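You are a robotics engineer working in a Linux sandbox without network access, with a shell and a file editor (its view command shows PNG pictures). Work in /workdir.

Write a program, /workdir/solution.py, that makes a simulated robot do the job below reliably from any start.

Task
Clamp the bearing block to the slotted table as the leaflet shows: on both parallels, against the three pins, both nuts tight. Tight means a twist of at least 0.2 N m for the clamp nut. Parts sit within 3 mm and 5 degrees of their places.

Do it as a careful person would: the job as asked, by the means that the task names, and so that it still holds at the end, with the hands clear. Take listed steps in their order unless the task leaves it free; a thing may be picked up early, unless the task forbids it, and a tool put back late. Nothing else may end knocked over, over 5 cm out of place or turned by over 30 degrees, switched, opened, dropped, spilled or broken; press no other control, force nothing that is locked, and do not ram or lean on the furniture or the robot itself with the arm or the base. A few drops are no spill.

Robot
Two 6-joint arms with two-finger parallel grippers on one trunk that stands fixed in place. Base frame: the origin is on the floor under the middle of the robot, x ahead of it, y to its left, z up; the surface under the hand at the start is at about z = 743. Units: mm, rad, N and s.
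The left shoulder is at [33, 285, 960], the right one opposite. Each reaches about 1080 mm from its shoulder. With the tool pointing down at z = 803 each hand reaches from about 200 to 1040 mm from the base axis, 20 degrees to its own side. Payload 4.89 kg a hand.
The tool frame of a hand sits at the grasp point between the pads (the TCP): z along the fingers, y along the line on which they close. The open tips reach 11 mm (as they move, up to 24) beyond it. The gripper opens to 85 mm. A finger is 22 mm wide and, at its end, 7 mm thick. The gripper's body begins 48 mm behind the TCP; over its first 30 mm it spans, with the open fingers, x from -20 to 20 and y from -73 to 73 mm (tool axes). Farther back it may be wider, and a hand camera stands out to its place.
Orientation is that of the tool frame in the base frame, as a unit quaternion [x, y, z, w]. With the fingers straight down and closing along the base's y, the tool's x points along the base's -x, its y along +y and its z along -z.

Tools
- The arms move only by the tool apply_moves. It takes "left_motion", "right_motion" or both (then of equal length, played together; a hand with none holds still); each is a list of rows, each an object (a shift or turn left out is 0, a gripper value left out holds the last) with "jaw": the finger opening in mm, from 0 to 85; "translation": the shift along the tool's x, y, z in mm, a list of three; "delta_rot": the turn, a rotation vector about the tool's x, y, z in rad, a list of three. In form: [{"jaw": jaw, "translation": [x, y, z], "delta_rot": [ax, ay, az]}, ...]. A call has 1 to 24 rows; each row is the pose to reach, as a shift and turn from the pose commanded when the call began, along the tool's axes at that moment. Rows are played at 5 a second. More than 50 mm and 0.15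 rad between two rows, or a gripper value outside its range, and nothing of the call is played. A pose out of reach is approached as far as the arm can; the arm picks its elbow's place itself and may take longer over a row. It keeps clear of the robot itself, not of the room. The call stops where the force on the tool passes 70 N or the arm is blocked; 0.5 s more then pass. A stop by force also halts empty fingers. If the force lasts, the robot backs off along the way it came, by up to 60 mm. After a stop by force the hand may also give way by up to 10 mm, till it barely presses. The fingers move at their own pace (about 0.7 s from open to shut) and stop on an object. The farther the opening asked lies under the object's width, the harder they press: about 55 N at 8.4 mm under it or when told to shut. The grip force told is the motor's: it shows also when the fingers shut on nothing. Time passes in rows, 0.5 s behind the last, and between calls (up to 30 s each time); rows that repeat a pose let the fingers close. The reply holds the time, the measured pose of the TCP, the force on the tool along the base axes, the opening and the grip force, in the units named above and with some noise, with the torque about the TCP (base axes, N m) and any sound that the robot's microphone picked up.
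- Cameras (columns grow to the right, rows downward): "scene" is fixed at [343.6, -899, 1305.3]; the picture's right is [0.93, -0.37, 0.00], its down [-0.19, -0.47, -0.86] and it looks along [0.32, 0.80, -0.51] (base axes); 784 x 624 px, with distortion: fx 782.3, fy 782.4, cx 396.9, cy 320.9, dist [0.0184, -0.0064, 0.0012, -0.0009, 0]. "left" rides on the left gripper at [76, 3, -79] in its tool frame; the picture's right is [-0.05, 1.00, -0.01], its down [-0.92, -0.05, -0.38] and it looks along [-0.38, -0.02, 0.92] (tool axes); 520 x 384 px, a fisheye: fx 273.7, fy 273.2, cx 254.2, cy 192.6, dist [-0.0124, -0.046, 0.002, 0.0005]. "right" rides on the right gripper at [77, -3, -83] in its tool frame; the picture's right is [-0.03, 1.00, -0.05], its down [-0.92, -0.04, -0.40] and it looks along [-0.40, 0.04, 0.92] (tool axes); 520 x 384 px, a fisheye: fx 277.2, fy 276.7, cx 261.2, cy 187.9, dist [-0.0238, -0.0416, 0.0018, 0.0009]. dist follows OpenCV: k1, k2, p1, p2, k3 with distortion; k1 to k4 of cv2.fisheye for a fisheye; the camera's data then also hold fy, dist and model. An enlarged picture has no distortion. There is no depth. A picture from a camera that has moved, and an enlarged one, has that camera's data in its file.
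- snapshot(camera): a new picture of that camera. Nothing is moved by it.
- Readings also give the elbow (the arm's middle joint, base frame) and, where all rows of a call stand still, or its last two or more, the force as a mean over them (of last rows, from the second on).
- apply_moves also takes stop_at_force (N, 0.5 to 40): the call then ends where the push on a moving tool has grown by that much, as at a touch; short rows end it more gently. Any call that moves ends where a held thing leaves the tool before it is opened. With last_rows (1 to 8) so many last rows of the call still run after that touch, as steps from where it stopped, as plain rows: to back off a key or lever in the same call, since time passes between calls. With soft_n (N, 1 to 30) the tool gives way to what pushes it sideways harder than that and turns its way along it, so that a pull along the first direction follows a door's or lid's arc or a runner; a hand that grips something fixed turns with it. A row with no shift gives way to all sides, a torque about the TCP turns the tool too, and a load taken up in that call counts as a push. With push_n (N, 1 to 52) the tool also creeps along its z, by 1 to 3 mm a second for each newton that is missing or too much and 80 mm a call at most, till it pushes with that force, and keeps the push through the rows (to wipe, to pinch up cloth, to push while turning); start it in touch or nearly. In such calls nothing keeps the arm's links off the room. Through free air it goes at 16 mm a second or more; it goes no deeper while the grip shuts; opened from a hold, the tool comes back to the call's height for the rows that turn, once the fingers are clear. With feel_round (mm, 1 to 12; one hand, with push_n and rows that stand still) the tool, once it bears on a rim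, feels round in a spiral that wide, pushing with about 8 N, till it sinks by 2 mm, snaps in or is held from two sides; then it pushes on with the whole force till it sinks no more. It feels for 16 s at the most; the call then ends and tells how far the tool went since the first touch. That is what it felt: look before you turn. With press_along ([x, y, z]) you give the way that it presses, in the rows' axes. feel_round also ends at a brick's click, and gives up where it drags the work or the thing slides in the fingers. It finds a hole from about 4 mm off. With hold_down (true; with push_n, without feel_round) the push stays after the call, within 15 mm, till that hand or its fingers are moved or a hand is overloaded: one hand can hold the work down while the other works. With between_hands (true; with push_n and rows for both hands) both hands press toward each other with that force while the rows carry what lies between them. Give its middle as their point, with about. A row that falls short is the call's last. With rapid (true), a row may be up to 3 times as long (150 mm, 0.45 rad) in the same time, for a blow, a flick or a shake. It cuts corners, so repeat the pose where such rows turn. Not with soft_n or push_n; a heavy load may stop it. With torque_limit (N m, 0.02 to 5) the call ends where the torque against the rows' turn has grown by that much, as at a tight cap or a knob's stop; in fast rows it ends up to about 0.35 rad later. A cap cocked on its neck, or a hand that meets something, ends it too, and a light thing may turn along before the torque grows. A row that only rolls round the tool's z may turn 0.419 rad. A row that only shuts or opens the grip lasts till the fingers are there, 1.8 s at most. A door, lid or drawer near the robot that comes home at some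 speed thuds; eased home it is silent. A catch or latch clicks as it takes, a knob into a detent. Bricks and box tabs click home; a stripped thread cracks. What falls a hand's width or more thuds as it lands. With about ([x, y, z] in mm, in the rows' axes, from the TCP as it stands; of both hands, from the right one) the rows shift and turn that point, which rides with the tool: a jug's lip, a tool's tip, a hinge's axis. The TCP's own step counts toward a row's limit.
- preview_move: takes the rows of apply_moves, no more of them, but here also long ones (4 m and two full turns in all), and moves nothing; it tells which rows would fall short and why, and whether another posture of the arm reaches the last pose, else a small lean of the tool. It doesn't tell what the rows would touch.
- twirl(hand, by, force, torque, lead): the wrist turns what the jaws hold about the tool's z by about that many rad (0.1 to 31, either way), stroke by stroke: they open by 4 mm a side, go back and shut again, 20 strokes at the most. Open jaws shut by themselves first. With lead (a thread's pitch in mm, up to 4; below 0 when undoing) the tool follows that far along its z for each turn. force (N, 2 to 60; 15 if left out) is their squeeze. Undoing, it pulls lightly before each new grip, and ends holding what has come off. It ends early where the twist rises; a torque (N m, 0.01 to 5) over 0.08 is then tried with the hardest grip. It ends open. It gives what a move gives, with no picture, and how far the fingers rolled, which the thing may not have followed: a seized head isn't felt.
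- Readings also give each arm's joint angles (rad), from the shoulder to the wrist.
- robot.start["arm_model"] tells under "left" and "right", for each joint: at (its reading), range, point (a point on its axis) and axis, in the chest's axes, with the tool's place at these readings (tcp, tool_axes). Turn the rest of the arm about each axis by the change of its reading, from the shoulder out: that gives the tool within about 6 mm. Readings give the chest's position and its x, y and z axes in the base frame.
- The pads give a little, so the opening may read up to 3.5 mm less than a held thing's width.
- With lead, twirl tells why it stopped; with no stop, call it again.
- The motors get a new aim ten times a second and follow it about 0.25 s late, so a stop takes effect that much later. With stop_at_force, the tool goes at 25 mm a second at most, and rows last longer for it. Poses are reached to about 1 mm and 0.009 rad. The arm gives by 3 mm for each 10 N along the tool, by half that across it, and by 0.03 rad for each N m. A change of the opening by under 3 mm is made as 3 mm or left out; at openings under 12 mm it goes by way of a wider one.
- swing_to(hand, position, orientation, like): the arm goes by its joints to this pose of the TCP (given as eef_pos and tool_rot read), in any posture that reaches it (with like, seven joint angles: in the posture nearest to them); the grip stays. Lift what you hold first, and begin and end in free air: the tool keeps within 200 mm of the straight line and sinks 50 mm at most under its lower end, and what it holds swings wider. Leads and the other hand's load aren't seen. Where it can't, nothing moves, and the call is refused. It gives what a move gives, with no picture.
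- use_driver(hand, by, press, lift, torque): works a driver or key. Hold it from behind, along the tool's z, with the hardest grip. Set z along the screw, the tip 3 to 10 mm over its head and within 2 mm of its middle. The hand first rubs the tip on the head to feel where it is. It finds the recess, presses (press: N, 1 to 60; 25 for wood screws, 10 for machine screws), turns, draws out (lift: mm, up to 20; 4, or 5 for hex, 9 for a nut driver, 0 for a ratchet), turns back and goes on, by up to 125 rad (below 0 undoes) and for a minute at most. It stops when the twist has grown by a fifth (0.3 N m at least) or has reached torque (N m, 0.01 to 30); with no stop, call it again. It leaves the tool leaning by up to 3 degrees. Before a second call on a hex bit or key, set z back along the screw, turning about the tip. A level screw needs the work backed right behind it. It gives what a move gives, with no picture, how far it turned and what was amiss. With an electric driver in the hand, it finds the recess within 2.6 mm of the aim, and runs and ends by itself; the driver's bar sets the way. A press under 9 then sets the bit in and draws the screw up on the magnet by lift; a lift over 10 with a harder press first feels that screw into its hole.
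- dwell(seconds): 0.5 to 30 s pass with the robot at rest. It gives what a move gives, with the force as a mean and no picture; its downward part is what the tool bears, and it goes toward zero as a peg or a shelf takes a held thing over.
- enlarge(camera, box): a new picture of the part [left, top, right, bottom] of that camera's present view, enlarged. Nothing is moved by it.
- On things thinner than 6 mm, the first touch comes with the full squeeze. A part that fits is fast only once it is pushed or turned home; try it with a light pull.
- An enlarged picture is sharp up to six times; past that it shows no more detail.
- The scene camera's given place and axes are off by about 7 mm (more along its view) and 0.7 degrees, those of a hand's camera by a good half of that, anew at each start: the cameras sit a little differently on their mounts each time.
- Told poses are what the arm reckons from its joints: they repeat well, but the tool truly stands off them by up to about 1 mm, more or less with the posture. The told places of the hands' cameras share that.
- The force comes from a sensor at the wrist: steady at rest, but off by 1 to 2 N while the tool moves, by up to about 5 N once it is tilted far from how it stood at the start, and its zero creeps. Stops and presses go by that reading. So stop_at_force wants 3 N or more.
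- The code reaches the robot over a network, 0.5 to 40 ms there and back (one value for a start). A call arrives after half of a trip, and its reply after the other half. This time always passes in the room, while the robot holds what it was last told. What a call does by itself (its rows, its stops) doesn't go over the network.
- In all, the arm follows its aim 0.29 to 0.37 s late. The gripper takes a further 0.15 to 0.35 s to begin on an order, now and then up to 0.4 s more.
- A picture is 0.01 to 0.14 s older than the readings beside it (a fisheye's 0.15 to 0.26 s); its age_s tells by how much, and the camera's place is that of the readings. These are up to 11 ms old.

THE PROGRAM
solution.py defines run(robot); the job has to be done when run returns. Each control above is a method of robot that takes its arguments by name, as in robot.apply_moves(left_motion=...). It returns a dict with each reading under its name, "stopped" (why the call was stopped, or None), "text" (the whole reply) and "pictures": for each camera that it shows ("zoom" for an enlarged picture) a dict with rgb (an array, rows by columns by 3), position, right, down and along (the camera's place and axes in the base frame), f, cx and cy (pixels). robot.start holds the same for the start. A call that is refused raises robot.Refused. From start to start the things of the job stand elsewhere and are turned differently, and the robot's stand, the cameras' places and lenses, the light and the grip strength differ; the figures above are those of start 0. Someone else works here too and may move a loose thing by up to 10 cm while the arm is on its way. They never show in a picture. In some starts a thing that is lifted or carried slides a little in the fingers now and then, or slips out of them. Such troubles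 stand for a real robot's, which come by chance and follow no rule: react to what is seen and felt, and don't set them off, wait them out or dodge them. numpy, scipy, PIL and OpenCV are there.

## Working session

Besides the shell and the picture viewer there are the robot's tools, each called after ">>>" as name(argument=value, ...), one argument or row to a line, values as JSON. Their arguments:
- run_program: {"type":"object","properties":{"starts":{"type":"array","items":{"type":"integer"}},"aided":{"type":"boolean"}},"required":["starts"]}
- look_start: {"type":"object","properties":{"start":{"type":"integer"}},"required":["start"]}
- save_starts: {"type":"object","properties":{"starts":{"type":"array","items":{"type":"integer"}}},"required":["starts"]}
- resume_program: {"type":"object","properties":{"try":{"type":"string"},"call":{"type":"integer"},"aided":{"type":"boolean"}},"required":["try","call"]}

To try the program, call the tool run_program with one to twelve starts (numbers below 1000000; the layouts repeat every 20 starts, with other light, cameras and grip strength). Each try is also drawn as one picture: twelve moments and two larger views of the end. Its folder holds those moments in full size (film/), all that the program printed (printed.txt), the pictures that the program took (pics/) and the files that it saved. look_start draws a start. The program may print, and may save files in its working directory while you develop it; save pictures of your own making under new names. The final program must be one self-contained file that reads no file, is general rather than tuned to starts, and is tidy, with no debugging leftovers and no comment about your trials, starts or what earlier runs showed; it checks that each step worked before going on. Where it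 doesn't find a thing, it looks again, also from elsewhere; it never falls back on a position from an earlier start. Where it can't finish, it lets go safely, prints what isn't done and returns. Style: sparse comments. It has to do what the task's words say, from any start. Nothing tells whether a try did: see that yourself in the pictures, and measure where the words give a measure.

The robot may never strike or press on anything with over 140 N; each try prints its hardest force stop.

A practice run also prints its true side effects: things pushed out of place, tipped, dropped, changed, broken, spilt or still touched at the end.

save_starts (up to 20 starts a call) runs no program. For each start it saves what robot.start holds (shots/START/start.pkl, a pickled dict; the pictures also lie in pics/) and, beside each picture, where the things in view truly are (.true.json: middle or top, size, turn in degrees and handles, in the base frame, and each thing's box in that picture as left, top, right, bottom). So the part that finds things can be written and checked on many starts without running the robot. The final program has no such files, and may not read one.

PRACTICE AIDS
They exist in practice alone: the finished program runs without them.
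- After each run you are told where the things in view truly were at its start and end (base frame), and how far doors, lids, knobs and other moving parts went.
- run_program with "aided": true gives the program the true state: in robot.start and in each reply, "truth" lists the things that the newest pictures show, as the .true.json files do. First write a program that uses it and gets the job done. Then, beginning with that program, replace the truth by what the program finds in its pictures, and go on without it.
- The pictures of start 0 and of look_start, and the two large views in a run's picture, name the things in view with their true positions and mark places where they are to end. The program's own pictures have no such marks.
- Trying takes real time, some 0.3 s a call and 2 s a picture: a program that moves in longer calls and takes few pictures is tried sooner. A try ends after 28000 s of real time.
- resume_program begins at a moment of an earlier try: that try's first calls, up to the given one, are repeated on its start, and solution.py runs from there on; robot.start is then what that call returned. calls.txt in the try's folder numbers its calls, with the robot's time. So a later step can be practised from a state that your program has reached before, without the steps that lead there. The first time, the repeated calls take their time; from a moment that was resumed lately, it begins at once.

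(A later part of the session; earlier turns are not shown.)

```bash
cd /workdir && python3 dev/rep.py 013 22
```

```text
013_start41 seen 14 max pac1.3/-0.7° low bol0.00 bol0.00 par0.00 par0.00 pin0.00 twist 0.74 0.45
   #109 seat<set_pin l {'push_n': 10, 'feel_round': 4} [-30.4 33.0 62.0] F [-0.3 0.1 1.6] M0.00 o 12.2 stopped in row 2 (left hand): it sank and bears again, or is held from
   83:pin the left tool went since the first touch: [0.7, -1.3, -15.0]
   #125 seat<set_pin l {'push_n': 10, 'feel_round': 4} [29.7 31.6 61.9] F [0.9 0.4 0.8] M0.00 o 13.0 stopped in row 2 (left hand): it sank and bears again, or is held from t
   103:pin the left tool went since the first touch: [-1.3, -0.1, 0.1]
013_start42 seen 5 max bol2.0/0.0° bol2.5/0.0° pin2.2/0.0° pin2.2/0.0° low pin0.46 pin0.42 pin0.45 twist
   163:VERIFY bolt [-3.0 -0.2] 0.0 v55% s0.64 OFF
   191:VERIFY bolt [-3.2 -0.5] 0.0 v55% s0.65 OFF
   218:VERIFY bolt [-2.7 -0.2] 0.0 v55% s0.62 OFF
   257:the fingers missed the parallel
   DETECT e6 2s parallel [50 -169 7] up1.00 0.91; parallel [-76 -183 7] up1.00 0.84 missing []
   273:the fingers missed the parallel
   DETECT e7 1s strap [148 -140 6] up1.00 0.89; parallel [45 -174 7] up1.00 0.82; parallel [-75 -183 7] up1.00 0.92 missing []
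   289:the fingers missed the parallel
   DETECT e8 2s parallel [-87 -193 7] up1.00 0.83; parallel [45 -174 7] up1.00 0.89 missing []
   305:the fingers missed the parallel
   DETECT e9 2s strap [148 -140 6] up1.00 0.90; parallel [54 -166 7] up1.00 0.79; parallel [-87 -193 7] up1.00 0.94 missing []
   321:the fingers missed the parallel
   DETECT e10 1s parallel [-99 -202 7] up1.00 0.82 missing []
   337:the fingers missed the parallel
   DETECT e11 1s strap [148 -140 6] up1.00 0.88; parallel [64 -156 7] up1.00 0.83 missing []
   353:the fingers missed the parallel
   DETECT e12 1s strap [148 -140 6] up1.00 0.86; parallel [65 -155 7] up1.00 0.83 missing []
013_start43 seen 14 max  low bol0.00 bol0.00 par0.00 par0.00 pin0.00 twist 0.44 0.50
   177:the parallel is no longer where it was
   DETECT e3 1s dowel block [-229 81 11] up1.00 0.99; packer [-239 175 21] up1.00 0.88; parallel [-52 174 7] up1.00 0.90 missing []
013_start44 seen 14 max par1.7/0.0° low bol0.00 bol0.00 par0.00 par0.00 pin0.00 pin0.52 twist 0.40 0.45
   262:VERIFY pin [2.0 -12.4] 0.0 v0% s1.00 OFF
   264:aside block left cost 26 [-0.3 0.7 49.5] -> [-290.0 -150.0 0.0] lean 0/0
   283:aside parallel left cost 67 [0.1 15.5 33.3] -> [-42.0 -160.0 0.0] lean 0/0
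   304:the pin is no longer where it was
   DETECT e7 0s missing []
   489:VERIFY pin [-2.2 -11.8] -0.0 v0% s1.00 OFF
   491:aside block left cost 12 [-0.0 1.0 49.5] -> [-260.0 -104.0 0.0] lean 0/0
   510:aside parallel left cost 61 [-1.0 15.9 33.3] -> [-34.0 -158.0 0.0] lean 0/0
   531:the pin is no longer where it was
   DETECT e15 0s missing []
   731:VERIFY pin [2.5 -12.8] 0.0 v0% s1.00 OFF
   733:aside strap left cost 9 [-69.1 -0.4 64.7] -> [-220.0 -96.0 0.0] lean 0/0
   752:aside strap right cost 25 [69.9 0.7 64.7] -> [-150.0 -156.0 0.0] lean 0/0
   770:aside block left cost 34 [0.2 0.9 49.5] -> [-346.0 -110.0 0.0] lean 0/0
   788:aside parallel left cost 60 [-0.0 16.2 33.3] -> [-36.0 -158.0 0.0] lean 0/0
   809:the pin is no longer where it was
   DETECT e25 0s missing []
013_start45 seen 5 max  low  twist
   152:the bolt does not stand on the ledge
   167:VERIFY bolt [-144.9 -1.8 69.2] -9.2 v76% s0.00 GONE
   172:HULL e3 bolt 2s bolt [-145 -1 46] up1.00 0.65
   SLIP parallel #228 [1.3 -48.0 128.1]
   218:parallel heard: thud
   DETECT e5 1s parallel [-10 -119 6] up0.00 0.97 missing []
   SLIP parallel #261 [1.1 -15.7 94.6]
   DETECT e7 1s parallel [-9 -119 6] up0.00 0.99 missing ['parallel']
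   271:HULL e9 parallel 2s parallel [9 -17 33] up-0.00 0.89
   273:aside parallel left cost 18 [-9.5 -119.3 5.9] -> [-125.2 -170.8 5.9] lean 0/0
   291:aside parallel left cost 20 [-129.8 -166.0 5.9] -> [122.0 -174.8 5.9] lean 0/0
   308:aside parallel left cost 19 [121.6 -167.2 5.9] -> [-125.2 -170.8 5.9] lean 0/0
   325:aside parallel left cost 20 [-129.7 -165.9 5.9] -> [122.0 -174.8 5.9] lean 0/0
   342:aside parallel left cost 19 [121.9 -168.1 5.9] -> [-125.2 -170.8 5.9] lean 0/0
   359:aside parallel left cost 20 [-130.3 -165.9 5.9] -> [122.0 -174.8 5.9] lean 0/0
   376:aside parallel left cost 19 [122.3 -168.5 5.9] -> [-125.2 -170.8 5.9] lean 0/0
   393:aside parallel left cost 20 [-130.0 -165.8 5.9] -> [122.0 -174.8 5.9] lean 0/0
   410:aside parallel left cost 19 [121.8 -167.6 5.9] -> [-125.2 -170.8 5.9] lean 0/0
   427:aside parallel left cost 20 [-130.3 -166.2 5.9] -> [122.0 -174.8 5.9] lean 0/0
013_start46 seen 14 max nut61.3/0.0° blo1.3/-0.5° pin30.8/0.0° low bol0.00 bol0.00 par0.00 par0.00 pin0.00 pin0.00 twist 0.36 0.41 0.42
   363:the strap sits off its place
   376:HOLD strap [-0.2 0.0 -2.5] [-0.0 -0.0 0.0] s0.62
   385:the strap sits off its place
   416:VERIFY strap [-4.0 0.7] 0.1 v96% s0.77 OFF
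   600:aside nut right cost 39 [407.7 -163.6 7.0] -> [216.0 -8.0 0.0] lean 15/15
   781:VERIFY nut [-2.7 0.2] 0.0 v100% s0.89 OFF
   833:VERIFY nut [-2.7 0.3] 0.0 v100% s0.89 OFF
   844:VERIFY pin [3.6 -12.2] 0.0 v0% s0.74 OFF
   847:no way to grip the pin was found
   DETECT e12 0s missing []
   878:no way to grip the pin was found
   DETECT e15 0s missing []
   909:no way to grip the pin was found
   DETECT e18 0s missing []
   940:no way to grip the pin was found
   DETECT e21 0s missing []
   971:no way to grip the pin was found
   DETECT e24 0s missing []
```

```bash
cd /workdir && cat dev/lg.sh; sed -n 1,130p runs/013_start42/log.txt | cut -c1-190 | grep -v "look_from" | sed 's/  */ /g' | head -100
```

```text
#!/bin/sh
# usage: lg.sh runglob pattern nlines
awk "/$2/{f=1} f" /workdir/runs/$1/log.txt | sed 's/  */ /g; s/\[ /[/g' | cut -c1-${4:-200} | head -${3:-40}
#1 survey<work l [ 349.8 300.5 1049.8] F [0.3 0.2 0.0] M0.00 o 85.3 
#2 survey<work r [ 349.8 -299.5 1049.5] F [0.5 0.7 0.3] M-0.02 o 85.3 
#33 touch_table<survey l [671.4 297.7 823.3] F [-0.3 0.3 0.5] M0.02 o 0.0 
#34 touch_table<survey l 4 [670.6 297.9 801.3] F [-0.3 0.1 0.7] M0.01 o 0.0 
#35 touch_table<survey l [671.1 298.0 928.8] F [ 0.3 -0.1 -0.3] M-0.01 o 0.0 
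#50 use<touch_table l [ 350.1 300.6 1050.5] F [0.3 0.2 0.1] M0.00 o 85.3 
#51 touch_table<survey r [711.7 102.6 821.8] F [0.0 0.3 0.9] M0.01 o 0.0 
#52 touch_table<survey r 4 [713.5 102.0 800.7] F [-0.1 0.7 1.5] M0.01 o 0.0 
#53 touch_table<survey r [712.9 102.3 928.8] F [0.2 0.2 0.8] M0.00 o 0.0 
 fit0 find_leaflet leaflet d [-7.6 2.2 0.0] r [ 0.5 0.0 -1.2] score 0.83 at 
TABLE scale 1.047 [719.1 205.8 752.0] yaw -77.1
DETECT e0 12s dowel block [-299 68 12] up1.00 0.94; pin [-345 72 30] up1.00 0.88; block [323 139 10] up1.00 0.82; strap [ 148 -140 6] up1.00 0.81; strap [-214 -72 6] up1.00 0
TAKE pin left cost 7 [-214.6 130.6 21.6] -> [-53.4 19.9 13.6] lean 0/0 open 29/29 t=124
#82 take<take l [-204.7 125.8 132.4] F [ 0.0 -0.4 -0.2] M0.00 o 28.9 
#83 take<take l [-215.1 131.0 130.4] F [-0.3 -0.1 0.1] M0.01 o 28.9 
#84 take<take l 7 [-215.2 131.0 81.5] F [0.1 0.0 0.3] M0.02 o 28.9 
 fit1 locate pin d [-0.0 0.6 0.0] r [0.0 0.0 0.0] score 0.84 at [-214.6 131.1 21.6]
#86 take<take l 7 [-215.1 130.9 48.1] F [-0.1 0.4 0.6] M0.01 o 28.9 
 fit2 locate pin d [0.1 0.2 0.0] r [0.0 0.0 0.0] score 0.86 at [-214.5 131.3 21.6]
#88 set_jaw<take l [-215.1 130.9 48.1] F [-0.1 0.2 0.7] M0.02 o 12.5 
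 fit3 in_hand pin d [ 0.0 -0.0 0.0] r [ 0.0 0.0 -0.0] score 0.75 at 
#90 lift<mount l 30 [-215.2 131.0 72.1] F [-0.2 0.4 -1.1] M-0.01 o 12.5 
#91 hover<sight l [-54.0 19.6 106.8] F [0.1 0.0 0.1] M0.02 o 12.5 
 fit4 in_hand pin d [-0.0 -0.0 -0.0] r [ 0.0 0.0 -0.0] score 0.84 at 
 fit5 sight table d [ 0.3 -0.0 0.0] r [0.0 0.0 0.1] score 0.91 at 
#93 lower<seat l 6 [-54.0 20.1 82.1] F [-0.1 0.1 0.1] M0.02 o 12.5 
#94 lower<seat l 6 [-53.9 19.9 61.8] F [ 0.2 -0.1 1.4] M0.00 o 12.5 TOUCH
#95 set_jaw<let_go l [-53.9 19.9 61.8] F [0.1 0.1 0.5] M0.01 o 28.9 
#96 let_go<mount l [-53.9 20.0 105.9] F [ 0.1 0.4 -0.6] M-0.01 o 28.9 
 fit6 locate pin d [0.5 0.3 0.0] r [0.0 0.0 0.0] score 0.77 at [-52.5 20.5 35.6]
PLACED pin [0.0 0.0] s0.77
TAKE pin left cost 10 [-345.5 71.7 30.0] -> [-29.3 32.5 13.6] lean 0/0 open 29/29 t=149
#98 take<take l [-346.2 71.6 130.8] F [-0.3 0.1 -0.7] M-0.01 o 28.9 
#99 take<take l 7 [-345.0 72.3 89.3] F [-0.1 0.4 0.4] M0.02 o 28.9 
 fit7 locate pin d [0.2 0.2 0.0] r [0.0 0.0 0.0] score 0.80 at [-345.3 72.0 30.0]
#101 take<take l 7 [-345.8 71.6 57.0] F [-0.1 0.3 0.4] M0.01 o 28.9 
 fit8 locate pin d [-0.4 -0.1 0.0] r [0.0 0.0 0.0] score 0.86 at [-345.7 71.8 30.0]
#103 set_jaw<take l [-345.8 71.6 57.0] F [-0.3 0.2 0.6] M0.01 o 12.5 
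 fit9 in_hand pin d [ 0.2 -0.1 0.0] r [ 0.0 0.0 -0.0] score 0.38 at 
#105 lift<mount l 30 [-345.7 71.4 80.7] F [-0.2 0.2 -1.3] M-0.01 o 12.5 
#106 hover<sight l [-29.7 33.5 109.2] F [-0.3 0.2 -0.6] M0.01 o 12.5 
 fit10 in_hand pin d [-0.0 0.0 0.0] r [0.0 0.0 0.0] score 0.79 at 
 fit11 sight table d [-0.2 0.0 0.0] r [0.0 0.0 0.1] score 0.84 at 
#108 lower<seat l 6 [-29.9 33.2 82.9] F [ 0.0 0.5 -0.5] M0.01 o 12.5 
#109 lower<seat l 6 [-30.2 33.2 62.2] F [-0.1 0.1 0.9] M0.02 o 12.5 TOUCH
#110 set_jaw<let_go l [-30.2 33.2 62.2] F [0.0 0.2 0.4] M0.02 o 28.9 
#111 let_go<mount l [-30.5 33.4 105.8] F [ 0.1 0.2 -0.8] M-0.01 o 28.9 
 fit12 locate pin d [-0.3 -0.2 0.0] r [0.0 0.0 0.0] score 0.88 at [-29.9 32.7 35.6]
PLACED pin [0.0 0.0] s0.88
TAKE pin left cost 11 [ 9.3 169.0 21.6] -> [29.3 32.5 13.6] lean 0/0 open 29/29 t=172
#113 take<take l [ 8.8 169.4 130.8] F [-0.1 0.0 -0.5] M-0.01 o 28.9 
#114 take<take l 7 [ 8.7 169.3 81.1] F [-0.1 0.4 0.4] M0.01 o 28.9 
 fit13 locate pin d [0.8 0.1 0.0] r [0.0 0.0 0.0] score 0.80 at [ 10.1 169.2 21.6]
#116 take<take l 7 [ 9.8 169.3 48.2] F [ 0.0 -0.1 0.5] M0.01 o 28.9 
 fit14 locate pin d [ 0.1 -0.1 0.0] r [0.0 0.0 0.0] score 0.79 at [ 10.2 169.1 21.6]
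#118 set_jaw<take l [ 9.8 169.3 48.3] F [ 0.3 -0.1 0.6] M0.01 o 12.5 
 fit15 in_hand pin d [ 0.6 -0.2 0.0] r [-0.0 0.0 -0.0] score 0.86 at 
#120 lift<mount l 30 [ 9.7 169.5 72.1] F [-0.3 0.1 -1.1] M0.00 o 12.5 
#121 hover<sight l [ 30.0 33.4 108.1] F [ 0.1 0.1 -0.3] M0.02 o 12.5 
 fit16 in_hand pin d [-0.0 0.0 0.0] r [-0.0 -0.0 -0.0] score 0.83 at 
 fit17 sight table d [-0.2 0.0 0.0] r [0.0 0.0 0.0] score 0.86 at 
#123 lower<seat l 6 [29.9 33.6 82.0] F [-0.1 0.1 0.1] M0.01 o 12.5 
#124 lower<seat l 6 [29.8 33.5 61.8] F [ 0.5 -0.1 1.0] M0.02 o 12.5 TOUCH
#125 set_jaw<let_go l [29.8 33.5 61.7] F [0.1 0.1 0.1] M0.01 o 28.9 
#126 let_go<mount l [ 29.7 33.5 106.4] F [-0.6 0.2 -1.0] M-0.02 o 28.9 
 fit18 locate pin d [-0.8 -0.6 0.0] r [0.0 0.0 0.0] score 0.86 at [28.9 32.0 35.6]
PLACED pin [0.0 0.0] s0.86
INSPECT e1
 VERIFY pin [-2.0 0.9] 0.0 v68% s0.47 
 VERIFY pin [-1.3 1.9] 0.0 v69% s0.42 
 VERIFY pin [0.6 1.2] 0.0 v69% s0.44 
TAKE bolt left cost 11 [-298.7 2.7 35.7] -> [-67.0 0.0 13.6] lean 0/0 open 24/24 t=213
#140 take<take l [-298.6 3.9 130.6] F [ 0.1 -0.6 -0.2] M-0.01 o 24.4 
#141 take<take l 7 [-298.3 3.3 109.0] F [-0.1 0.1 0.0] M-0.01 o 24.4 
 fit19 locate bolt d [-0.2 0.1 0.0] r [0.0 0.0 1.5] score 0.78 at [-298.9 2.8 35.7]
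#143 take<take l 7 [-299.4 3.1 71.8] F [-0.3 0.2 0.1] M0.03 o 24.4 
 fit20 locate bolt d [-0.4 0.4 0.0] r [0.0 0.0 0.5] score 0.72 at [-299.3 3.2 35.7]
#145 set_jaw<take l [-299.4 3.1 71.9] F [0.0 0.1 0.1] M0.03 o 8.1 
 fit21 in_hand bolt d [-0.1 0.1 0.0] r [-0.0 0.0 0.0] score 0.89 at 
#147 lift<mount l 30 [-299.2 3.0 95.7] F [-0.1 0.4 -1.4] M-0.01 o 8.1 
#148 hover<sight l [-155.4 -0.0 110.9] F [ 0.2 0.0 -0.3] M0.02 o 8.1 
 fit22 in_hand bolt d [ 0.0 0.0 -0.0] r [0.0 0.0 0.0] score 0.84 at 
 fit23 sight table d [-0.2 -0.0 0.0] r [0.0 0.0 0.0] score 0.81 at 
 fit24 set_bolt bolt d [0.1 0.0 0.0] r [ 0.0 -0.0 1.0] score 0.83 at 
#150 lower<set_bolt l 5 [-154.6 -0.1 90.8] F [-0.1 0.0 -0.4] M0.02 o 8.1 
#151 lower<set_bolt l 5 [-154.7 -0.0 85.7] F [ 0.0 -0.2 0.3] M0.02 o 8.1 TOUCH
```

```bash
cd /workdir && for s in 41 43 44 45 46; do grep -h "touch_table<survey . 4\|^TABLE" runs/013_start$s/log.txt | sed 's/  */ /g'; done; grep -h "VERIFY\|INSPECT" runs/013_start44/log.txt | sed 's/  */ /g; s/ VERIFY//' | tr '\n' ';' | sed 's/INSPECT/\nINSPECT/g' | cut -c1-600
```

```text
TABLE scale 1.071 [ 696.4 -199.1 741.8] yaw -100.9
TABLE scale 0.955 [688.2 76.8 730.5] yaw -83.9
TABLE scale 0.951 [645.8 -89.6 744.1] yaw -94.2
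TABLE scale 0.977 [750.3 24.5 741.7] yaw -90.8
TABLE scale 0.999 [599.6 24.7 741.3] yaw -98.7

INSPECT e1; pin [0.1 0.0] 0.0 v68% s0.82 ; pin [ 0.2 -0.0] 0.0 v69% s0.74 ; pin [0.2 0.0] 0.0 v69% s0.70 ;
INSPECT e2; bolt [-0.4 -0.4] 0.0 v54% s0.68 ; bolt [ 0.9 -0.5] 0.0 v56% s0.74 ; pin [0.1 0.0] 0.0 v66% s0.81 ; pin [ 0.2 -0.1] 0.0 v69% s0.78 ; pin [ 0.3 -0.1] 0.0 v69% s0.73 ;
INSPECT e3; bolt [-0.4 -0.4] 0.0 v55% s0.68 ; bolt [ 1.0 -0.4] 0.0 v56% s0.69 ; parallel [-0.1 0.6] 0.1 v96% s0.90 ; parallel [0.1 0.3] 0.2 v91% s0.76 ; pin [ 0.1 -0.0] 0.0 v62% s0.79 ; pin [ 0.3 -0.3] 0.0 v66% s0.67 ; pin [ 0.2 -0.2] 0.0 v66% s0.70 ;
INSPECT e4; block [-0.3 0.7] 0.1 v95% s0.87 ; bolt [-0.4 -0.6] 0.0 v45% s0.74 ; bolt [1.1 0.0] 0.0 v48% s0.69 ; parallel [-0.1 0.6] 0.1 v17% s0.00 ; parallel [0.1 0.3] 0.2 v6% s0.00 ; pin [-0.3 -0.2] 0.0 v42% s0.49 ; pin [ 0.3 -0.2] 0.0 v37% s0.57 ; pin [ 2.0 -12.4] 0.0 v0% s1.00 OFF;
INSPECT e8; bolt [-0.6 -0.6] 0.0 v54% s0.67 ; bolt [ 0.7 -0.5] 0.0 v55% s0.71 ; parallel [0.2 0.4] 0.1 v96% s0.91 ; pin [-0.3 -0.2] 0.0 v66% s0.80 ; pin [0.0 0.3] 0.0 v69% s0.75 ; pin [27.0 29.6 32.4] 0.0 v69% s0.74 ;
INSPECT e9; bolt [-0.5 -0.7] 0.0 v54% s0.68 ; bolt [ 0.9 -0.5] 0.0 v55% s0.72 ; parallel [0.2 0.3] -0.0 v96% s0.91 ; pin [-0.2 -0.3] 0.0 v66% s0.82 ; pin [0.1 0.2] 0.0 v69% s0.74 ; pin [0.1 0.2] -0.0 v69% s0.73 ;
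INSPECT e10; bolt [-0.8 -0.4] 0.0 v54% s0.68 ; bolt [ 0.8 -0.3] 0.0 v56% s0.71 ; parallel [0.1 0.4] -0.0 v96% s0.91 ; parallel [-1.0 0.7] -0.0 v91% s0.78 ; pin [-0.4 -0.1] 0.0 v65% s0.78 ; pin [0.1 0.2] 0.0 v66% s0.68 ; pin [-0.1 0.2] -0.0 v66% s0.67 ;
INSPECT e11; block [-0.1 1.1] 0.1 v95% s0.87 ; bolt [-0.4 -0.5] 0.0 v45% s0.69 ; bolt [ 0.9 -0.2] 0.0 v47% s0.71 ; parallel [0.1 0.4] -0.0 v17% s0.00 ; parallel [-1.0 0.7] -0.0 v6% s0.00 ; pin [-0.5 0.1] 0.0 v43% s0.55 ; pin [0.3 0.3] 0.0 v37% s0.58 ; pin [-0.4 0.8] -0.0 v41% s0.45 ;
INSPECT e12; block [-0.0 1.0] 0.1 v96% s0.86 ; packer [-0.1 0.3] -0.2 v84% s0.78 ; packer [-0.5 0.5] -0.1 v84% s0.82 ; bolt [-0.3 -0.4] 0.0 v44% s0.74 ; bolt [ 1.0 -0.2] 0.0 v45% s0.76 ; parallel [0.1 0.4] -0.0 v17% s0.00 ; parallel [-1.0 0.7] -0.0 v6% s0.00 ; pin [-0.1 -0.1] 0.0 v42% s0.52 ; pin [0.3 0.2] 0.0 v37% s0.58 ; pin [ -2.2 -11.8] -0.0 v0% s1.00 OFF;
INSPECT e16; packer [-0.1 0.3] -0.2 v83% s0.80 ; packer [-0.6 0.5] -0.0 v84% s0.81 ; bolt [-0.6 -0.7] 0.0 v53% s0.67 ; bolt [ 0.9 -0.4] 0.0 v53% s0.70 ; parallel [0.5 0.4] 0.0 v96% s0.92 ; pin [-0.4 -0.2] 0.0 v66% s0.83 ; pin [0.0 0.8] 0.0 v69% s0.72 ; pin [26.6 30.6 32.4] -0.0 v69% s0.71 ;
INSPECT e17; packer [-0.3 0.2] -0.3 v83% s0.80 ; packer [-0.6 0.5] 0.0 v84% s0.81 ; bolt [-0.7 -0.5] 0.0 v53% s0.67 ; bolt [ 0.9 -0.5] 0.0 v53% s0.70 ; parallel [0.5 0.3] 0.1 v96% s0.92 ; pin [-0.4 -0.3] 0.0 v66% s0.79 ; pin [-0.1 0.6] 0.0 v69% s0.70 ; pin [ 0.3 -0.3] -0.0 v69% s0.71 ;
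INSPECT e18; packer [-0.2 0.4] -0.2 v83% s0.81 ; packer [-0.6 0.6] 0.1 v84% s0.81 ; bolt [-0.5 -0.6] 0.0 v53% s0.65 ; bolt [ 0.9 -0.4] 0.0 v53% s0.73 ; parallel [0.5 0.4] 0.1 v96% s0.91 ; parallel [-0.0 1.0] 0.2 v92% s0.77 ; pin [-0.5 -0.2] 0.0 v65% s0.78 ; pin [0.2 0.7] 0.0 v66% s0.68 ; pin [ 0.4 -0.3] -0.0 v65% s0.70 ;
INSPECT e19; block [-0.0 0.8] -0.4 v95% s0.87 ; packer [-0.1 0.4] -0.1 v83% s0.80 ; packer [-0.5 0.7] -0.1 v84% s0.82 ; bolt [-0.4 -0.4] 0.0 v44% s0.73 ; bolt [ 1.1 -0.1] 0.0 v45% s0.82 ; parallel [0.5 0.4] 0.1 v17% s0.00 ; parallel [-0.0 1.0] 0.2 v9% s0.00 ; pin [-1.3 0.1] 0.0 v44% s0.60 ; pin [ 0.2 -0.0] 0.0 v37% s0.61 ; pin [0.5 0.1] -0.0 v39% s0.58 ;
INSPECT e20; strap [-0.6 -0.4] -0.0 v94% s0.78 ; strap [1.4 0.7] 0.2 v93% s0.80 ; block [0.2 0.9] -0.4 v83% s0.86 ; packer [0.1 0.5] 0.2 v50% s0.76 ; packer [-0.6 0.9] -0.5 v49% s0.75 ; bolt [-0.4 -0.4] 0.0 v23% s0.00 ; bolt [ 1.1 -0.1] 0.0 v25% s0.00 ; parallel [0.5 0.4] 0.1 v16% s0.00 ; parallel [-0.0 1.0] 0.2 v7% s0.00 ; pin [-1.3 0.1] 0.0 v26% s0.00 ; pin [0.3 0.1] 0.0 v37% s0.61 ; pin [ 2.5 -12.8] 0.0 v0% s1.00 OFF;
INSPECT e26; packer [-0.1 0.4] -0.4 v83% s0.80 ; packer [-0.6 0.8] -0.0 v84% s0.80 ; bolt [-0.4 -0.3] 0.0 v53% s0.60 ; bolt [ 0.9 -0.4] 0.0 v53% s0.72 ; parallel [1.8 0.5] 0.0 v96% s0.92 ; pin [-1.3 0.0] 0.0 v66% s0.80 ; pin [0.3 0.3] 0.0 v69% s0.70 ; pin [26.9 30.0 32.4] 0.0 v69% s0.72 ;
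INSPECT e27; packer [-0.0 0.3] -0.4 v83% s0.79 ; packer [-0.6 0.6] 0.0 v84% s0.80 ; bolt [-0.4 -0.4] 0.0 v53% s0.69 ; bolt [ 1.0 -0.6] 0.0 v53% s0.76 ; parallel [1.8 0.4] 0.0 v96% s0.91 ; pin [-1.2 -0.2] 0.0 v66% s0.79 ; pin [0.2 0.0] 0.0 v69% s0.73 ; pin [ 0.3 -0.3] -0.0 v69% s0.77 ;
INSPECT e28; packer [-0.1 0.3] -0.2 v83% s0.80 ; packer [-0.6 0.6] -0.2 v84% s0.82 ; bolt [-0.7 -0.3] 0.0 v53% s0.65 ; bolt [ 0.9 -0.5] 0.0 v53% s0.73 ; parallel [1.7 0.3] 0.0 v96% s0.91 ; parallel [-0.7 0.4] -0.2 v91% s0.79 ; pin [-1.4 -0.1] 0.0 v65% s0.77 ; pin [ 0.3 -0.1] 0.0 v66% s0.69 ; pin [ 0.2 -0.3] -0.0 v66% s0.71 ;
INSPECT e29; block [0.4 0.9] -0.1 v95% s0.87 ; packer [-0.1 0.4] -0.3 v84% s0.79 ; packer [-0.5 0.8] -0.1 v84% s0.81 ; bolt [-0.6 -0.6] 0.0 v43% s0.72 ; bolt [ 1.1 -0.3] 0.0 v45% s0.80 ; parallel [1.7 0.3] 0.0 v17% s0.00 ; parallel [-0.7 0.4] -0.2 v6% s0.00 ; pin [-0.4 -0.4] 0.0 v43% s0.57 ; pin [0.3 0.1] 0.0 v37% s0.59 ; pin [-0.4 -0.1] -0.0 v37% s0.51 ;
INSPECT e30; strap [-0.7 -0.7] -0.0 v94% s0.77 ; strap [ 1.1 -0.1] 0.4 v94% s0.78 ; block [0.3 0.8] -0.1 v83% s0.85 ; packer [-0.0 0.5] -0.1 v48% s0.76 ; packer [-0.7 0.8] -0.3 v50% s0.74 ; bolt [-0.6 -0.6] 0.0 v23% s0.00 ; bolt [ 1.1 -0.3] 0.0 v25% s0.00 ; parallel [1.7 0.3] 0.0 v16% s0.00 ; parallel [-0.7 0.4] -0.2 v5% s0.00 ; pin [-0.4 -0.4] 0.0 v25% s0.00 ; pin [ 0.2 -0.1] 0.0 v37% s0.60 ; pin [ 0.1 -0.1] -0.0 v37% s0.57 ;
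INSPECT e31; nut [0.4 0.1] 0.0 v100% s0.83 ; nut [ 0.4 -0.1] 0.0 v100% s0.85 ; strap [-0.3 -0.1] 0.6 v74% s0.71 ; strap [ 0.6 -0.2] 0.8 v73% s0.74 ; block [0.3 0.8] -0.1 v80% s0.86 ; packer [-0.0 0.6] 0.3 v51% s0.74 ; packer [-0.7 0.8] -0.2 v50% s0.74 ; bolt [-0.6 -0.6] 0.0 v7% s0.00 ; bolt [ 1.1 -0.3] 0.0 v9% s0.00 ; parallel [1.7 0.3] 0.0 v16% s0.00 ; parallel [-0.7 0.4] -0.2 v5% s0.00 ; pin [-0.4 -0.4] 0.0 v25% s0.00 ; pin [ 0.1 -0.1] 0.0 v37% s0.61 ; pin [-0.1 0.1] -0.0 v38% s0.52 ;
```

```bash
cd /workdir && sed -n 335,420p runs/013_start46/log.txt | sed 's/  */ /g; s/\[ /[/g' | cut -c1-150
```

```text
 fit68 locate bolt d [-0.7 -0.8 0.0] r [0.0 0.0 -0.0] score 0.55 at [-64.0 -1.0 47.1]
#324 aim_at_bolt<set_strap l [-74.7 -1.0 124.5] F [0.7 0.6 -0.5] M0.01 o 23.9 
#325 lower<seat l 6 [-75.0 -0.8 112.3] F [0.4 0.9 -0.4] M0.02 o 23.9 
#326 lower<seat l 6 [-75.4 -0.4 89.5] F [0.9 0.1 1.2] M0.03 o 23.9 TOUCH
#327 set_jaw<let_go l [-75.4 -0.4 89.5] F [0.8 0.3 1.1] M0.02 o 39.9 
#328 let_go<mount l [-75.1 -0.3 121.5] F [-0.3 0.7 0.8] M0.01 o 39.9 
 fit69 locate strap d [-0.2 -0.5 0.0] r [0.0 0.0 -0.2] score 0.88 at [-72.3 -1.0 68.0]
PLACED strap [-0.4 -1.0] -0.2 s0.88
TAKE strap left cost 19 [-369.7 -205.3 6.0] -> [72.0 0.0 62.0] lean 0/0 open 40/40 t=538
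#330 take<take l [-367.1 -205.6 126.0] F [-0.1 0.4 0.5] M0.01 o 39.9 
#331 take<take l [-367.0 -205.4 126.1] F [-0.2 0.2 0.6] M0.01 o 39.9 
#332 take<take l 7 [-366.1 -205.7 47.7] F [0.0 0.7 1.2] M0.01 o 39.9 
 fit70 locate strap d [0.4 0.0 0.0] r [0.0 0.0 -0.4] score 0.93 at [-369.3 -205.3 6.0]
#334 take<take l 7 [-366.3 -205.2 27.1] F [0.3 0.8 1.0] M0.01 o 39.9 
 fit71 locate strap d [-0.1 0.2 0.0] r [0.0 0.0 -0.1] score 0.92 at [-369.4 -205.2 6.0]
#336 set_jaw<take l [-366.3 -205.2 27.1] F [0.2 1.3 3.0] M0.00 o 23.9 
 fit72 in_hand strap d [0.1 -0.2 0.0] r [-0.0 0.0 0.0] score 0.90 at 
#338 lift<mount l 30 [-366.0 -205.1 50.8] F [0.7 0.5 -0.5] M-0.01 o 23.9 
#339 hover<sight l [75.0 -25.3 124.2] F [-0.8 0.2 -0.2] M0.03 o 23.9 
#340 hover<sight l [75.1 -25.5 124.2] F [-0.5 0.4 -0.2] M0.01 o 23.9 
 fit73 in_hand strap d [0.0 0.1 0.0] r [-0.0 -0.0 0.0] score 0.85 at 
 fit74 sight table d [-0.5 0.2 0.0] r [0.0 0.0 -0.1] score 0.80 at 
 fit75 locate bolt d [0.2 0.2 0.0] r [0.0 0.0 -0.0] score 0.68 at [64.1 -0.1 47.1]
#342 aim_at_bolt<set_strap l [74.5 -0.4 124.4] F [0.2 0.4 -1.1] M-0.01 o 23.9 
#343 lower<seat l 6 [74.5 -0.4 112.6] F [0.1 0.2 -0.3] M0.01 o 23.9 
#344 lower<seat l 6 [75.5 0.3 89.2] F [0.3 0.5 0.2] M0.01 o 23.9 TOUCH
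#345 set_jaw<let_go l [75.6 0.3 89.3] F [0.3 0.2 0.4] M0.02 o 39.9 
#346 let_go<mount l [75.7 0.1 121.7] F [0.2 0.5 0.4] M-0.02 o 39.9 
 fit76 locate strap d [1.6 -0.0 0.0] r [0.0 0.0 -0.2] score 0.82 at [74.2 0.4 68.0]
TROUBLE the strap sits off its place
TAKE strap right cost 0 [74.2 0.4 68.0] -> [72.0 0.0 62.0] lean 0/0 open 40/40 t=569
#348 use<take l [-234.4 -288.5 308.1] F [-0.8 0.4 0.3] M-0.01 o 39.9 
#349 take<take r [77.4 0.2 126.3] F [-0.6 0.7 0.8] M0.01 o 41.6 
#350 take<take r 7 [77.3 0.4 111.0] F [-1.0 1.0 1.1] M0.01 o 41.6 
 fit77 locate strap d [0.3 -0.3 0.0] r [0.0 0.0 -0.1] score 0.78 at [74.6 0.2 68.0]
#352 take<take r 7 [77.4 0.5 88.7] F [0.0 -0.5 0.9] M0.02 o 41.6 
 fit78 locate strap d [0.3 -0.3 0.0] r [0.0 0.0 -0.0] score 0.82 at [74.8 -0.1 68.0]
#354 set_jaw<take r [77.4 0.4 88.8] F [-0.1 -0.1 0.5] M0.02 o 23.9 
 fit79 in_hand strap d [-0.2 0.2 0.0] r [0.0 0.0 0.0] score 0.57 at 
#356 lift<mount r 30 [77.7 0.1 112.5] F [-0.4 0.5 -0.9] M-0.03 o 23.9 
#357 hover<sight r [74.7 -25.5 123.9] F [-0.6 0.2 -0.4] M-0.01 o 23.9 
 fit80 in_hand strap d [-0.1 0.0 0.0] r [-0.0 0.0 -0.0] score 0.40 at 
 HOLD strap [-0.2 0.0 -2.5] [-0.0 -0.0 0.0] s0.62
 fit81 sight table d [-0.0 -0.1 0.0] r [0.0 0.0 0.0] score 0.82 at 
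 fit82 locate bolt d [0.1 0.5 0.0] r [0.0 0.0 -0.0] score 0.82 at [64.4 -0.0 47.1]
#359 aim_at_bolt<set_strap r [74.8 0.0 121.4] F [-0.8 -0.1 -0.5] M0.00 o 23.9 
#360 lower<seat r 6 [74.7 0.1 109.3] F [-0.5 0.1 -0.7] M0.01 o 23.9 
#361 lower<seat r 6 [75.1 0.4 88.8] F [-1.1 0.6 1.6] M0.00 o 23.9 TOUCH
#362 set_jaw<let_go r [75.1 0.4 88.7] F [-0.6 0.4 1.1] M0.00 o 39.9 
#363 let_go<mount r [75.2 0.4 121.1] F [-0.3 0.1 0.4] M-0.03 o 39.9 
 fit83 locate strap d [2.2 -0.2 0.0] r [0.0 0.0 0.2] score 0.70 at [74.3 0.1 68.0]
TROUBLE the strap sits off its place
TAKE strap right cost 0 [74.3 0.1 68.0] -> [72.0 0.0 62.0] lean 0/0 open 40/40 t=592
#365 take<take r [77.0 -0.3 126.1] F [-0.7 0.0 0.7] M-0.01 o 39.9 
#366 take<take r 7 [77.4 -0.1 110.7] F [-0.6 0.8 0.8] M0.01 o 39.9 
 fit84 locate strap d [0.6 -0.0 0.0] r [0.0 0.0 -0.2] score 0.70 at [74.9 0.1 68.0]
#368 take<take r 7 [78.3 -0.4 89.1] F [-1.0 0.8 1.0] M0.01 o 39.9 
 fit85 locate strap d [-0.2 0.3 0.0] r [0.0 0.0 0.2] score 0.72 at [74.7 0.3 68.0]
#370 set_jaw<take r [78.2 -0.4 89.2] F [-0.7 0.8 0.9] M0.01 o 23.9 
 fit86 in_hand strap d [0.1 0.1 0.0] r [-0.0 -0.0 0.0] score 0.47 at 
#372 lift<mount r 30 [77.3 -0.2 113.6] F [-0.6 0.2 -1.0] M-0.02 o 23.9 
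#373 hover<sight r [75.8 -26.5 124.2] F [-0.5 0.4 -0.4] M0.00 o 23.9 
 fit87 in_hand strap d [0.2 0.0 0.0] r [-0.0 -0.0 0.0] score 0.36 at 
 fit88 sight table d [-0.1 0.1 0.0] r [0.0 0.0 -0.0] score 0.84 at 
 fit89 locate bolt d [-0.4 0.7 0.0] r [0.0 0.0 -0.0] score 0.77 at [63.9 0.3 47.1]
#375 aim_at_bolt<set_strap r [74.6 0.3 123.8] F [-0.1 0.4 -0.5] M0.00 o 23.9 
#376 lower<seat r 6 [75.2 0.3 112.9] F [-0.7 0.6 -0.4] M0.02 o 23.9 
#377 lower<seat r 6 [75.6 0.7 89.3] F [-0.6 0.0 1.5] M0.00 o 23.9 TOUCH
#378 set_jaw<let_go r [75.6 0.7 89.2] F [-0.7 0.1 0.9] M0.01 o 39.9 
#379 let_go<mount r [75.4 0.7 121.2] F [-0.7 0.1 0.5] M-0.02 o 39.9 
 fit90 locate strap d [-0.7 -0.0 0.0] r [0.0 0.0 -0.0] score 0.69 at [71.5 0.7 68.0]
PLACED strap [-0.5 0.7] -0.0 s0.69
#381 use<look_from r [358.6 -198.6 308.0] F [-0.1 0.5 0.7] M-0.02 o 39.9 
#382 look_from<tour l [-41.2 6.5 194.8] F [0.2 0.5 0.1] M0.00 o 85.3 
#383 look_from<tour l [-15.8 45.1 179.6] F [-0.5 0.1 0.2] M-0.03 o 85.3 
#385 look_from<tour l [-46.1 13.1 180.3] F [1.0 1.2 1.0] M-0.04 o 85.3 
#387 look_from<tour l [-37.0 -29.6 181.5] F [1.0 1.4 2.3] M-0.09 o 85.3 
#389 look_from<tour l [4.9 -47.3 181.1] F [0.2 1.6 1.2] M-0.06 o 85.3 
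#391 look_from<tour l [41.1 -23.0 180.2] F [-0.8 -0.4 1.5] M0.00 o 85.3 
#393 look_from<tour l [43.4 19.9 181.0] F [-1.0 -0.4 0.3] M-0.08 o 85.3 
INSPECT e6
 VERIFY strap [-0.9 -0.5] 0.1 v96% s0.83 
 VERIFY strap [-4.0 0.7] 0.1 v96% s0.77 OFF
 VERIFY block [-0.7 1.4] -0.2 v82% s0.86 
 VERIFY packer [0.1 0.7] -0.3 v62% s0.81 
 VERIFY packer [-0.3 -0.3] -0.2 v57% s0.79 
```

```bash
cd /workdir && cat dev/show.py dev/u.py; timeout 100 python3 -m dev.show '013_start46' 69 76 78 79 80 90
```

```text
import sys,glob
from dev.u import *
d=loadpkl(sys.argv[1])
ims=[];labs=[]
sel=[]
for a in sys.argv[2:]:
    if a[0]=='v': sel.append(a)
    elif '-' in a: x,y=a.split('-'); sel+=list(range(int(x),min(int(y)+1,len(d['fits']))))
    else: sel.append(int(a))
for i in sel:
    if isinstance(i,str):
        v=min(d['views'],key=lambda v:abs(v['call']-int(i[1:]))); ims.append((255*(v['rgb'][:,68:452]/255.)**.7).astype(np.uint8)); labs.append('call %d'%v['call']); continue
    n,name,pts,_,_=d['fits'][i]; im=(255*(d['views'][n]['rgb']/255.)**.7).astype(np.uint8)
    c=(pts[:,:2].min(0)+pts[:,:2].max(0))/2 if len(pts) else np.array([260,192]); r=max(55,np.ptp(pts[:,:2],axis=0).max()*.6+15) if len(pts) else 190
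    k=180/r; M=np.array([[k,0,180-k*c[0]],[0,k,180-k*c[1]]]); im=cv2.warpAffine(im,M,(360,360),flags=cv2.INTER_CUBIC)
    for x,y,g in pts: cv2.circle(im,tuple((16*(M@[x,y,1])).astype(int)),14,(0,255,255) if g>.5 else (255,0,0),-1,cv2.LINE_AA,4)
    ims.append(im); labs.append('%d %s'%(i,name))
sheet(ims,'a',min(len(ims),5),(300,300) if len(ims)>4 else (360,360),labels=labs)
import numpy as np,cv2,pickle
def loadpkl(g):
    import glob
    d=pickle.load(open(glob.glob('/workdir/runs/'+g)[0]+'/dev.pkl','rb'))
    class L(dict):
        def __missing__(s,k): return cv2.imdecode(s['png'],1)
    d['views']=[L(v) for v in d['views']]; return d
def sheet(ims,name,cols=3,size=None,rgb=True,labels=None):
    size=size or ims[0].shape[1::-1]
    ims=[cv2.resize(np.dstack([i]*3) if i.ndim==2 else i,size,interpolation=cv2.INTER_AREA if i.shape[1]>size[0] else cv2.INTER_CUBIC).astype(np.uint8) for i in ims]
    if labels:
        for i,l in zip(ims,labels): cv2.putText(i,str(l),(3,14),0,.5,(255,255,0),1)
    while len(ims)%cols: ims.append(ims[0]*0)
    o=np.vstack([np.hstack(ims[i:i+cols]) for i in range(0,len(ims),cols)])
    cv2.imwrite('/workdir/v/'+name+'.png',o[:,:,::-1] if rgb else o)
```

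View /workdir/v/a.png

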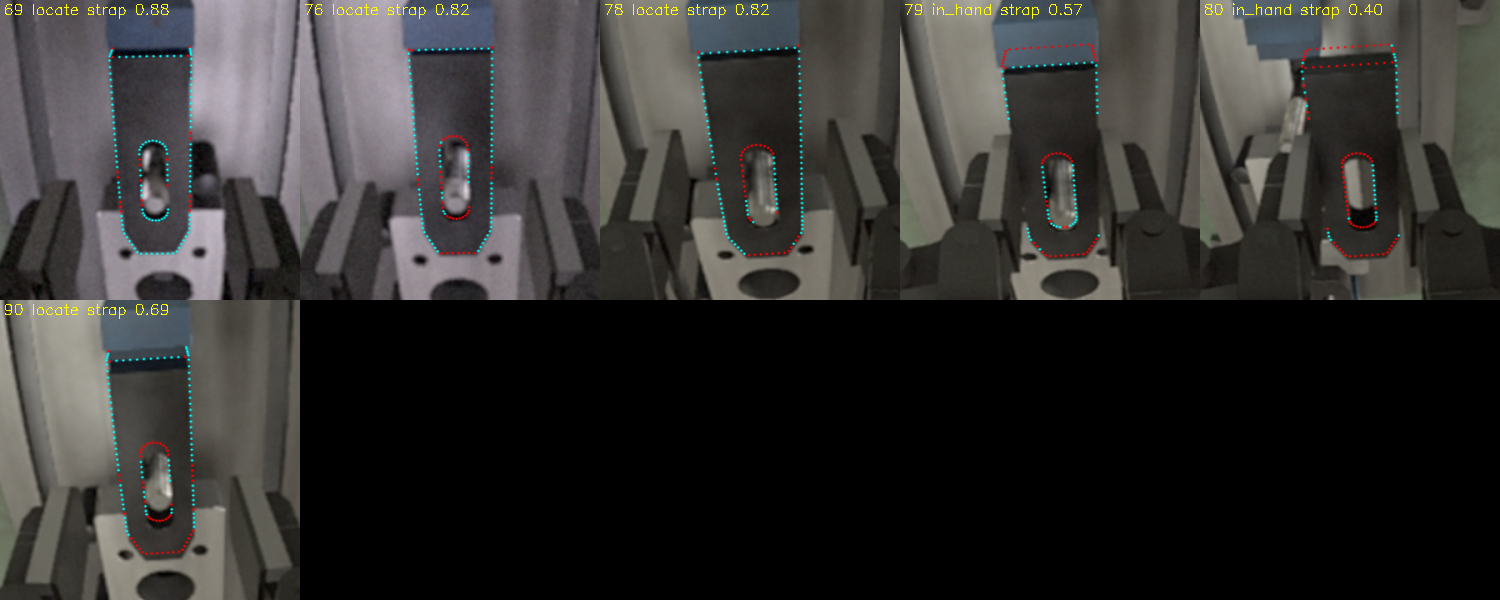

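```bash
cd /workdir && sed -n 598,782p runs/013_start46/log.txt | sed 's/  */ /g; s/\[ /[/g' | cut -c1-130 | grep -v "look_from\|set_jaw<run_down" | awk '!(/tighten/ && NR%5)' | sed "s/{'torque_limit': 0.25}/TL/"
```

```text
 fit104 locate nut d [-0.4 -0.0 0.0] r [0.0 0.0 -0.0] score 0.84 at [-64.0 0.2 80.9]
PLACED nut [-0.1 0.2] s0.84
MAKEWAY e8
TAKE nut right cost 39 [407.7 -163.6 7.0] -> [216.0 -8.0 0.0] lean 15/15 open 44/44 t=1044
#552 use<take l [-231.1 -290.3 309.1] F [0.1 0.4 0.7] M0.00 o 44.3 
#553 take<take r [403.9 -160.5 128.4] F [-0.9 0.1 0.4] M0.02 o 44.1 
#554 take<take r 7 [403.8 -160.4 49.7] F [-1.1 0.3 0.1] M0.04 o 44.1 
 fit105 locate nut d [-0.3 -0.0 0.0] r [0.0 0.0 -0.0] score 0.72 at [407.5 -163.6 7.0]
#556 take<take r 7 [404.0 -160.5 27.4] F [-0.6 0.2 0.0] M0.01 o 44.1 
 fit106 locate nut d [-0.4 0.1 0.0] r [0.0 0.0 -0.0] score 0.87 at [407.1 -163.5 7.0]
#558 set_jaw<take r [404.1 -160.4 27.4] F [-1.0 -0.1 0.0] M0.01 o 27.5 
 fit107 in_hand nut d [0.0 0.4 0.0] r [-0.0 0.0 -0.0] score 0.88 at 
#560 lift<make_way r 30 [403.7 -160.2 51.6] F [-1.0 -0.4 -0.7] M0.00 o 27.5 
#561 hover<put_aside r [218.2 -4.0 52.5] F [-1.2 0.4 0.4] M0.02 o 27.5 
 fit108 in_hand nut d [0.0 -0.1 0.0] r [-0.0 0.0 0.0] score 0.91 at 
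#563 lower<put_aside r 6 [218.0 -4.4 33.4] F [-1.5 0.5 0.6] M0.00 o 27.5 
#564 lower<put_aside r 6 [218.4 -4.3 27.5] F [-1.7 1.0 1.6] M0.00 o 27.5 TOUCH
#565 set_jaw<let_go r [218.4 -4.3 27.5] F [-1.2 0.8 0.9] M0.02 o 43.7 
#566 let_go<put_aside r [218.0 -4.2 60.1] F [-0.8 0.7 0.4] M0.01 o 43.7 
 fit109 locate nut d [-0.2 -0.4 0.0] r [0.0 0.0 -0.0] score 0.72 at [215.8 -8.4 7.0]
TAKE nut right cost 5 [215.8 -8.4 7.0] -> [64.0 -0.0 74.0] lean 0/0 open 44/44 t=1071
#568 take<take r [216.6 -9.0 126.6] F [-0.7 0.4 0.5] M0.00 o 43.7 
#569 take<take r 7 [216.4 -9.1 49.8] F [-1.0 0.7 0.4] M0.01 o 43.7 
 fit110 locate nut d [0.1 0.1 0.0] r [0.0 0.0 -0.0] score 0.94 at [216.0 -8.2 7.0]
#571 take<take r 7 [215.3 -8.3 28.2] F [-0.9 0.0 0.7] M0.00 o 43.7 
 fit111 locate nut d [-0.1 0.6 0.0] r [0.0 0.0 -0.0] score 0.95 at [215.9 -7.6 7.0]
#573 set_jaw<take r [215.2 -8.3 28.2] F [-1.0 0.4 0.7] M-0.01 o 27.5 
 fit112 in_hand nut d [0.1 -0.0 0.0] r [0.0 0.0 -0.0] score 0.98 at 
#575 lift<mount r 30 [215.4 -8.5 52.4] F [-1.1 1.1 0.0] M-0.02 o 27.5 
#576 hover<sight r [52.9 23.5 125.5] F [-1.4 0.8 0.5] M0.02 o 27.5 
 fit113 in_hand nut d [-0.1 0.0 0.0] r [-0.0 0.0 0.0] score 0.99 at 
 fit114 sight table d [0.7 0.3 0.0] r [0.0 0.0 -0.1] score 0.78 at 
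 fit115 locate bolt d [1.5 2.5 0.0] r [0.0 0.0 -0.0] score 0.88 at [66.6 2.3 47.1]
#578 aim_at_bolt<set_nut r [65.7 2.2 124.9] F [-1.2 0.7 -0.2] M0.00 o 27.5 
#579 lower<set_nut r 6 [65.9 2.3 112.6] F [-1.4 0.7 0.6] M0.00 o 27.5 
#580 lower<set_nut r 6 [65.7 1.3 110.6] F [-1.8 1.0 0.2] M0.01 o 27.5 TOUCH
#581 screw<set_nut r TL [65.4 2.3 110.4] F [-4.1 1.8 0.3] M0.03 o 27.5 
#582 set_nut<mount r 4 [65.7 2.7 110.6] F [-2.5 0.7 -0.6] M0.02 o 27.5 TOUCH
#583 run_down<set_nut r 15 [63.9 1.6 110.3] F [-4.0 0.5 0.5] M-0.03 o 27.5 
#585 run_down<set_nut r [63.9 1.6 110.3] F [-1.3 0.3 0.6] M-0.01 o 35.7 
#586 screw<run_down r [63.8 1.9 110.7] F [-1.8 0.1 0.1] M-0.01 o 35.7 
#588 screw<run_down r TL [63.7 1.5 109.7] F [-3.2 0.9 0.2] M0.02 o 27.5 
#590 run_down<set_nut r [63.6 1.4 109.8] F [-1.0 1.2 0.8] M0.00 o 36.8 
#591 screw<run_down r [63.6 1.6 109.6] F [-1.2 0.6 0.4] M0.01 o 36.8 
#593 screw<run_down r TL [63.5 1.8 108.6] F [-3.0 1.4 0.9] M-0.01 o 27.5 
#595 run_down<set_nut r [63.5 1.8 108.6] F [-1.1 0.7 -0.1] M-0.01 o 36.3 
#596 screw<run_down r [63.5 1.7 108.7] F [-1.3 0.8 1.0] M0.01 o 36.3 
#598 screw<run_down r TL [63.7 1.5 107.5] F [-2.5 1.3 0.7] M0.02 o 27.9 
#600 run_down<set_nut r [63.7 1.5 107.5] F [-0.9 0.9 0.3] M-0.01 o 36.3 
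#601 screw<run_down r [63.4 2.2 107.3] F [-1.3 1.0 0.5] M0.00 o 36.3 
#603 screw<run_down r TL [63.3 1.7 106.3] F [-2.3 1.5 0.1] M0.02 o 27.9 
#605 run_down<set_nut r [63.5 2.1 106.2] F [-1.4 0.7 0.2] M0.01 o 36.8 
#606 screw<run_down r [63.5 1.7 106.2] F [-1.0 1.2 0.1] M-0.01 o 36.8 
#608 screw<run_down r TL [63.6 1.7 105.2] F [-3.1 1.8 0.8] M0.02 o 27.5 
#610 run_down<set_nut r [63.5 1.6 105.2] F [-1.4 1.1 0.7] M0.01 o 36.8 
#611 screw<run_down r [63.4 1.7 104.9] F [-1.0 1.3 0.7] M-0.01 o 36.8 
#613 screw<run_down r TL [63.5 1.3 104.1] F [-3.0 1.1 0.9] M0.04 o 27.5 
#615 run_down<set_nut r [63.6 2.1 104.0] F [-1.2 1.1 0.6] M0.01 o 36.3 
#616 screw<run_down r [63.5 1.9 104.0] F [-1.2 1.0 0.6] M0.00 o 36.3 
#618 screw<run_down r TL [63.7 1.7 103.1] F [-2.7 0.8 1.2] M0.04 o 27.9 
#620 run_down<set_nut r [63.7 1.6 103.1] F [-1.1 0.6 0.3] M0.00 o 36.8 
#621 screw<run_down r [63.7 2.3 102.8] F [-0.6 0.8 0.4] M0.00 o 36.8 
#623 screw<run_down r TL [62.8 -0.5 102.7] F [0.6 1.8 0.9] M-0.14 o 27.5 TWIST
#625 screw<tighten r [62.9 -0.8 102.7] F [-1.4 0.6 0.1] M0.27 o 27.5 
#630 screw<tighten r [62.1 -1.6 102.8] F [-3.2 4.9 0.7] M0.26 o 27.9 
#635 screw<tighten r [61.3 -0.5 102.4] F [0.3 6.6 0.1] M0.20 o 27.5 
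#640 screw<tighten r [62.0 0.2 102.6] F [2.8 3.8 0.8] M0.22 o 27.5 
#645 screw<tighten r [63.1 -0.1 103.2] F [3.7 2.8 0.6] M0.31 o 27.5 
#650 screw<tighten r [63.1 -0.8 103.2] F [-1.4 1.0 0.9] M0.36 o 27.5 
#654 run_down<set_nut r [64.2 1.7 101.8] F [-1.2 1.2 0.5] M0.02 o 36.8 
#655 screw<run_down r [64.2 1.6 102.1] F [-1.4 0.9 0.7] M0.00 o 36.8 
#657 screw<run_down r TL [61.3 0.2 102.5] F [-0.6 2.4 1.0] M-0.28 o 27.5 TWIST
#662 screw<tighten r [61.2 0.2 102.4] F [-0.9 0.5 0.6] M0.23 o 27.5 
#667 screw<tighten r [61.1 0.0 102.3] F [-0.8 1.1 0.4] M0.33 o 27.9 
#672 screw<tighten r [61.4 0.1 102.3] F [-1.9 0.7 1.4] M0.34 o 27.9 
#677 screw<tighten r [61.3 0.1 102.2] F [-1.2 0.9 0.6] M0.24 o 27.5 
#682 screw<tighten r [61.3 0.3 102.1] F [-1.1 0.5 0.7] M0.24 o 27.5 
#687 screw<tighten r [61.2 -0.0 102.0] F [-0.7 1.4 0.4] M0.41 o 27.5 
#692 screw<tighten r [61.3 0.2 102.3] F [-2.9 0.5 0.3] M0.34 o 27.9 
#697 screw<tighten r [61.2 0.2 103.0] F [-0.7 1.6 0.8] M0.05 o 27.9 
#702 screw<tighten r [61.2 0.2 102.8] F [-1.2 0.8 1.0] M0.23 o 27.5 
#707 run_down<set_nut r [64.4 1.7 102.0] F [-1.7 1.2 0.8] M0.00 o 36.3 
#708 screw<run_down r [64.5 1.7 102.5] F [-1.9 1.1 0.3] M0.01 o 36.3 
#710 screw<run_down r TL [61.5 0.9 102.7] F [-0.3 2.0 0.7] M-0.38 o 27.9 TWIST
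#714 set_jaw<let_go r [61.5 0.1 102.7] F [-1.7 0.9 0.9] M0.00 o 44.3 
#715 let_go<mount r [61.5 0.1 135.2] F [-1.8 0.9 0.1] M-0.02 o 44.3 
 fit116 locate nut d [-0.0 0.1 0.0] r [0.0 0.0 -0.0] score 0.94 at [61.4 -0.3 80.9]
PLACED nut [-2.6 -0.3] s0.94
INSPECT e9
 VERIFY nut [-0.1 0.3] 0.0 v100% s0.87 
 VERIFY nut [-2.7 0.2] 0.0 v100% s0.89 OFF
```

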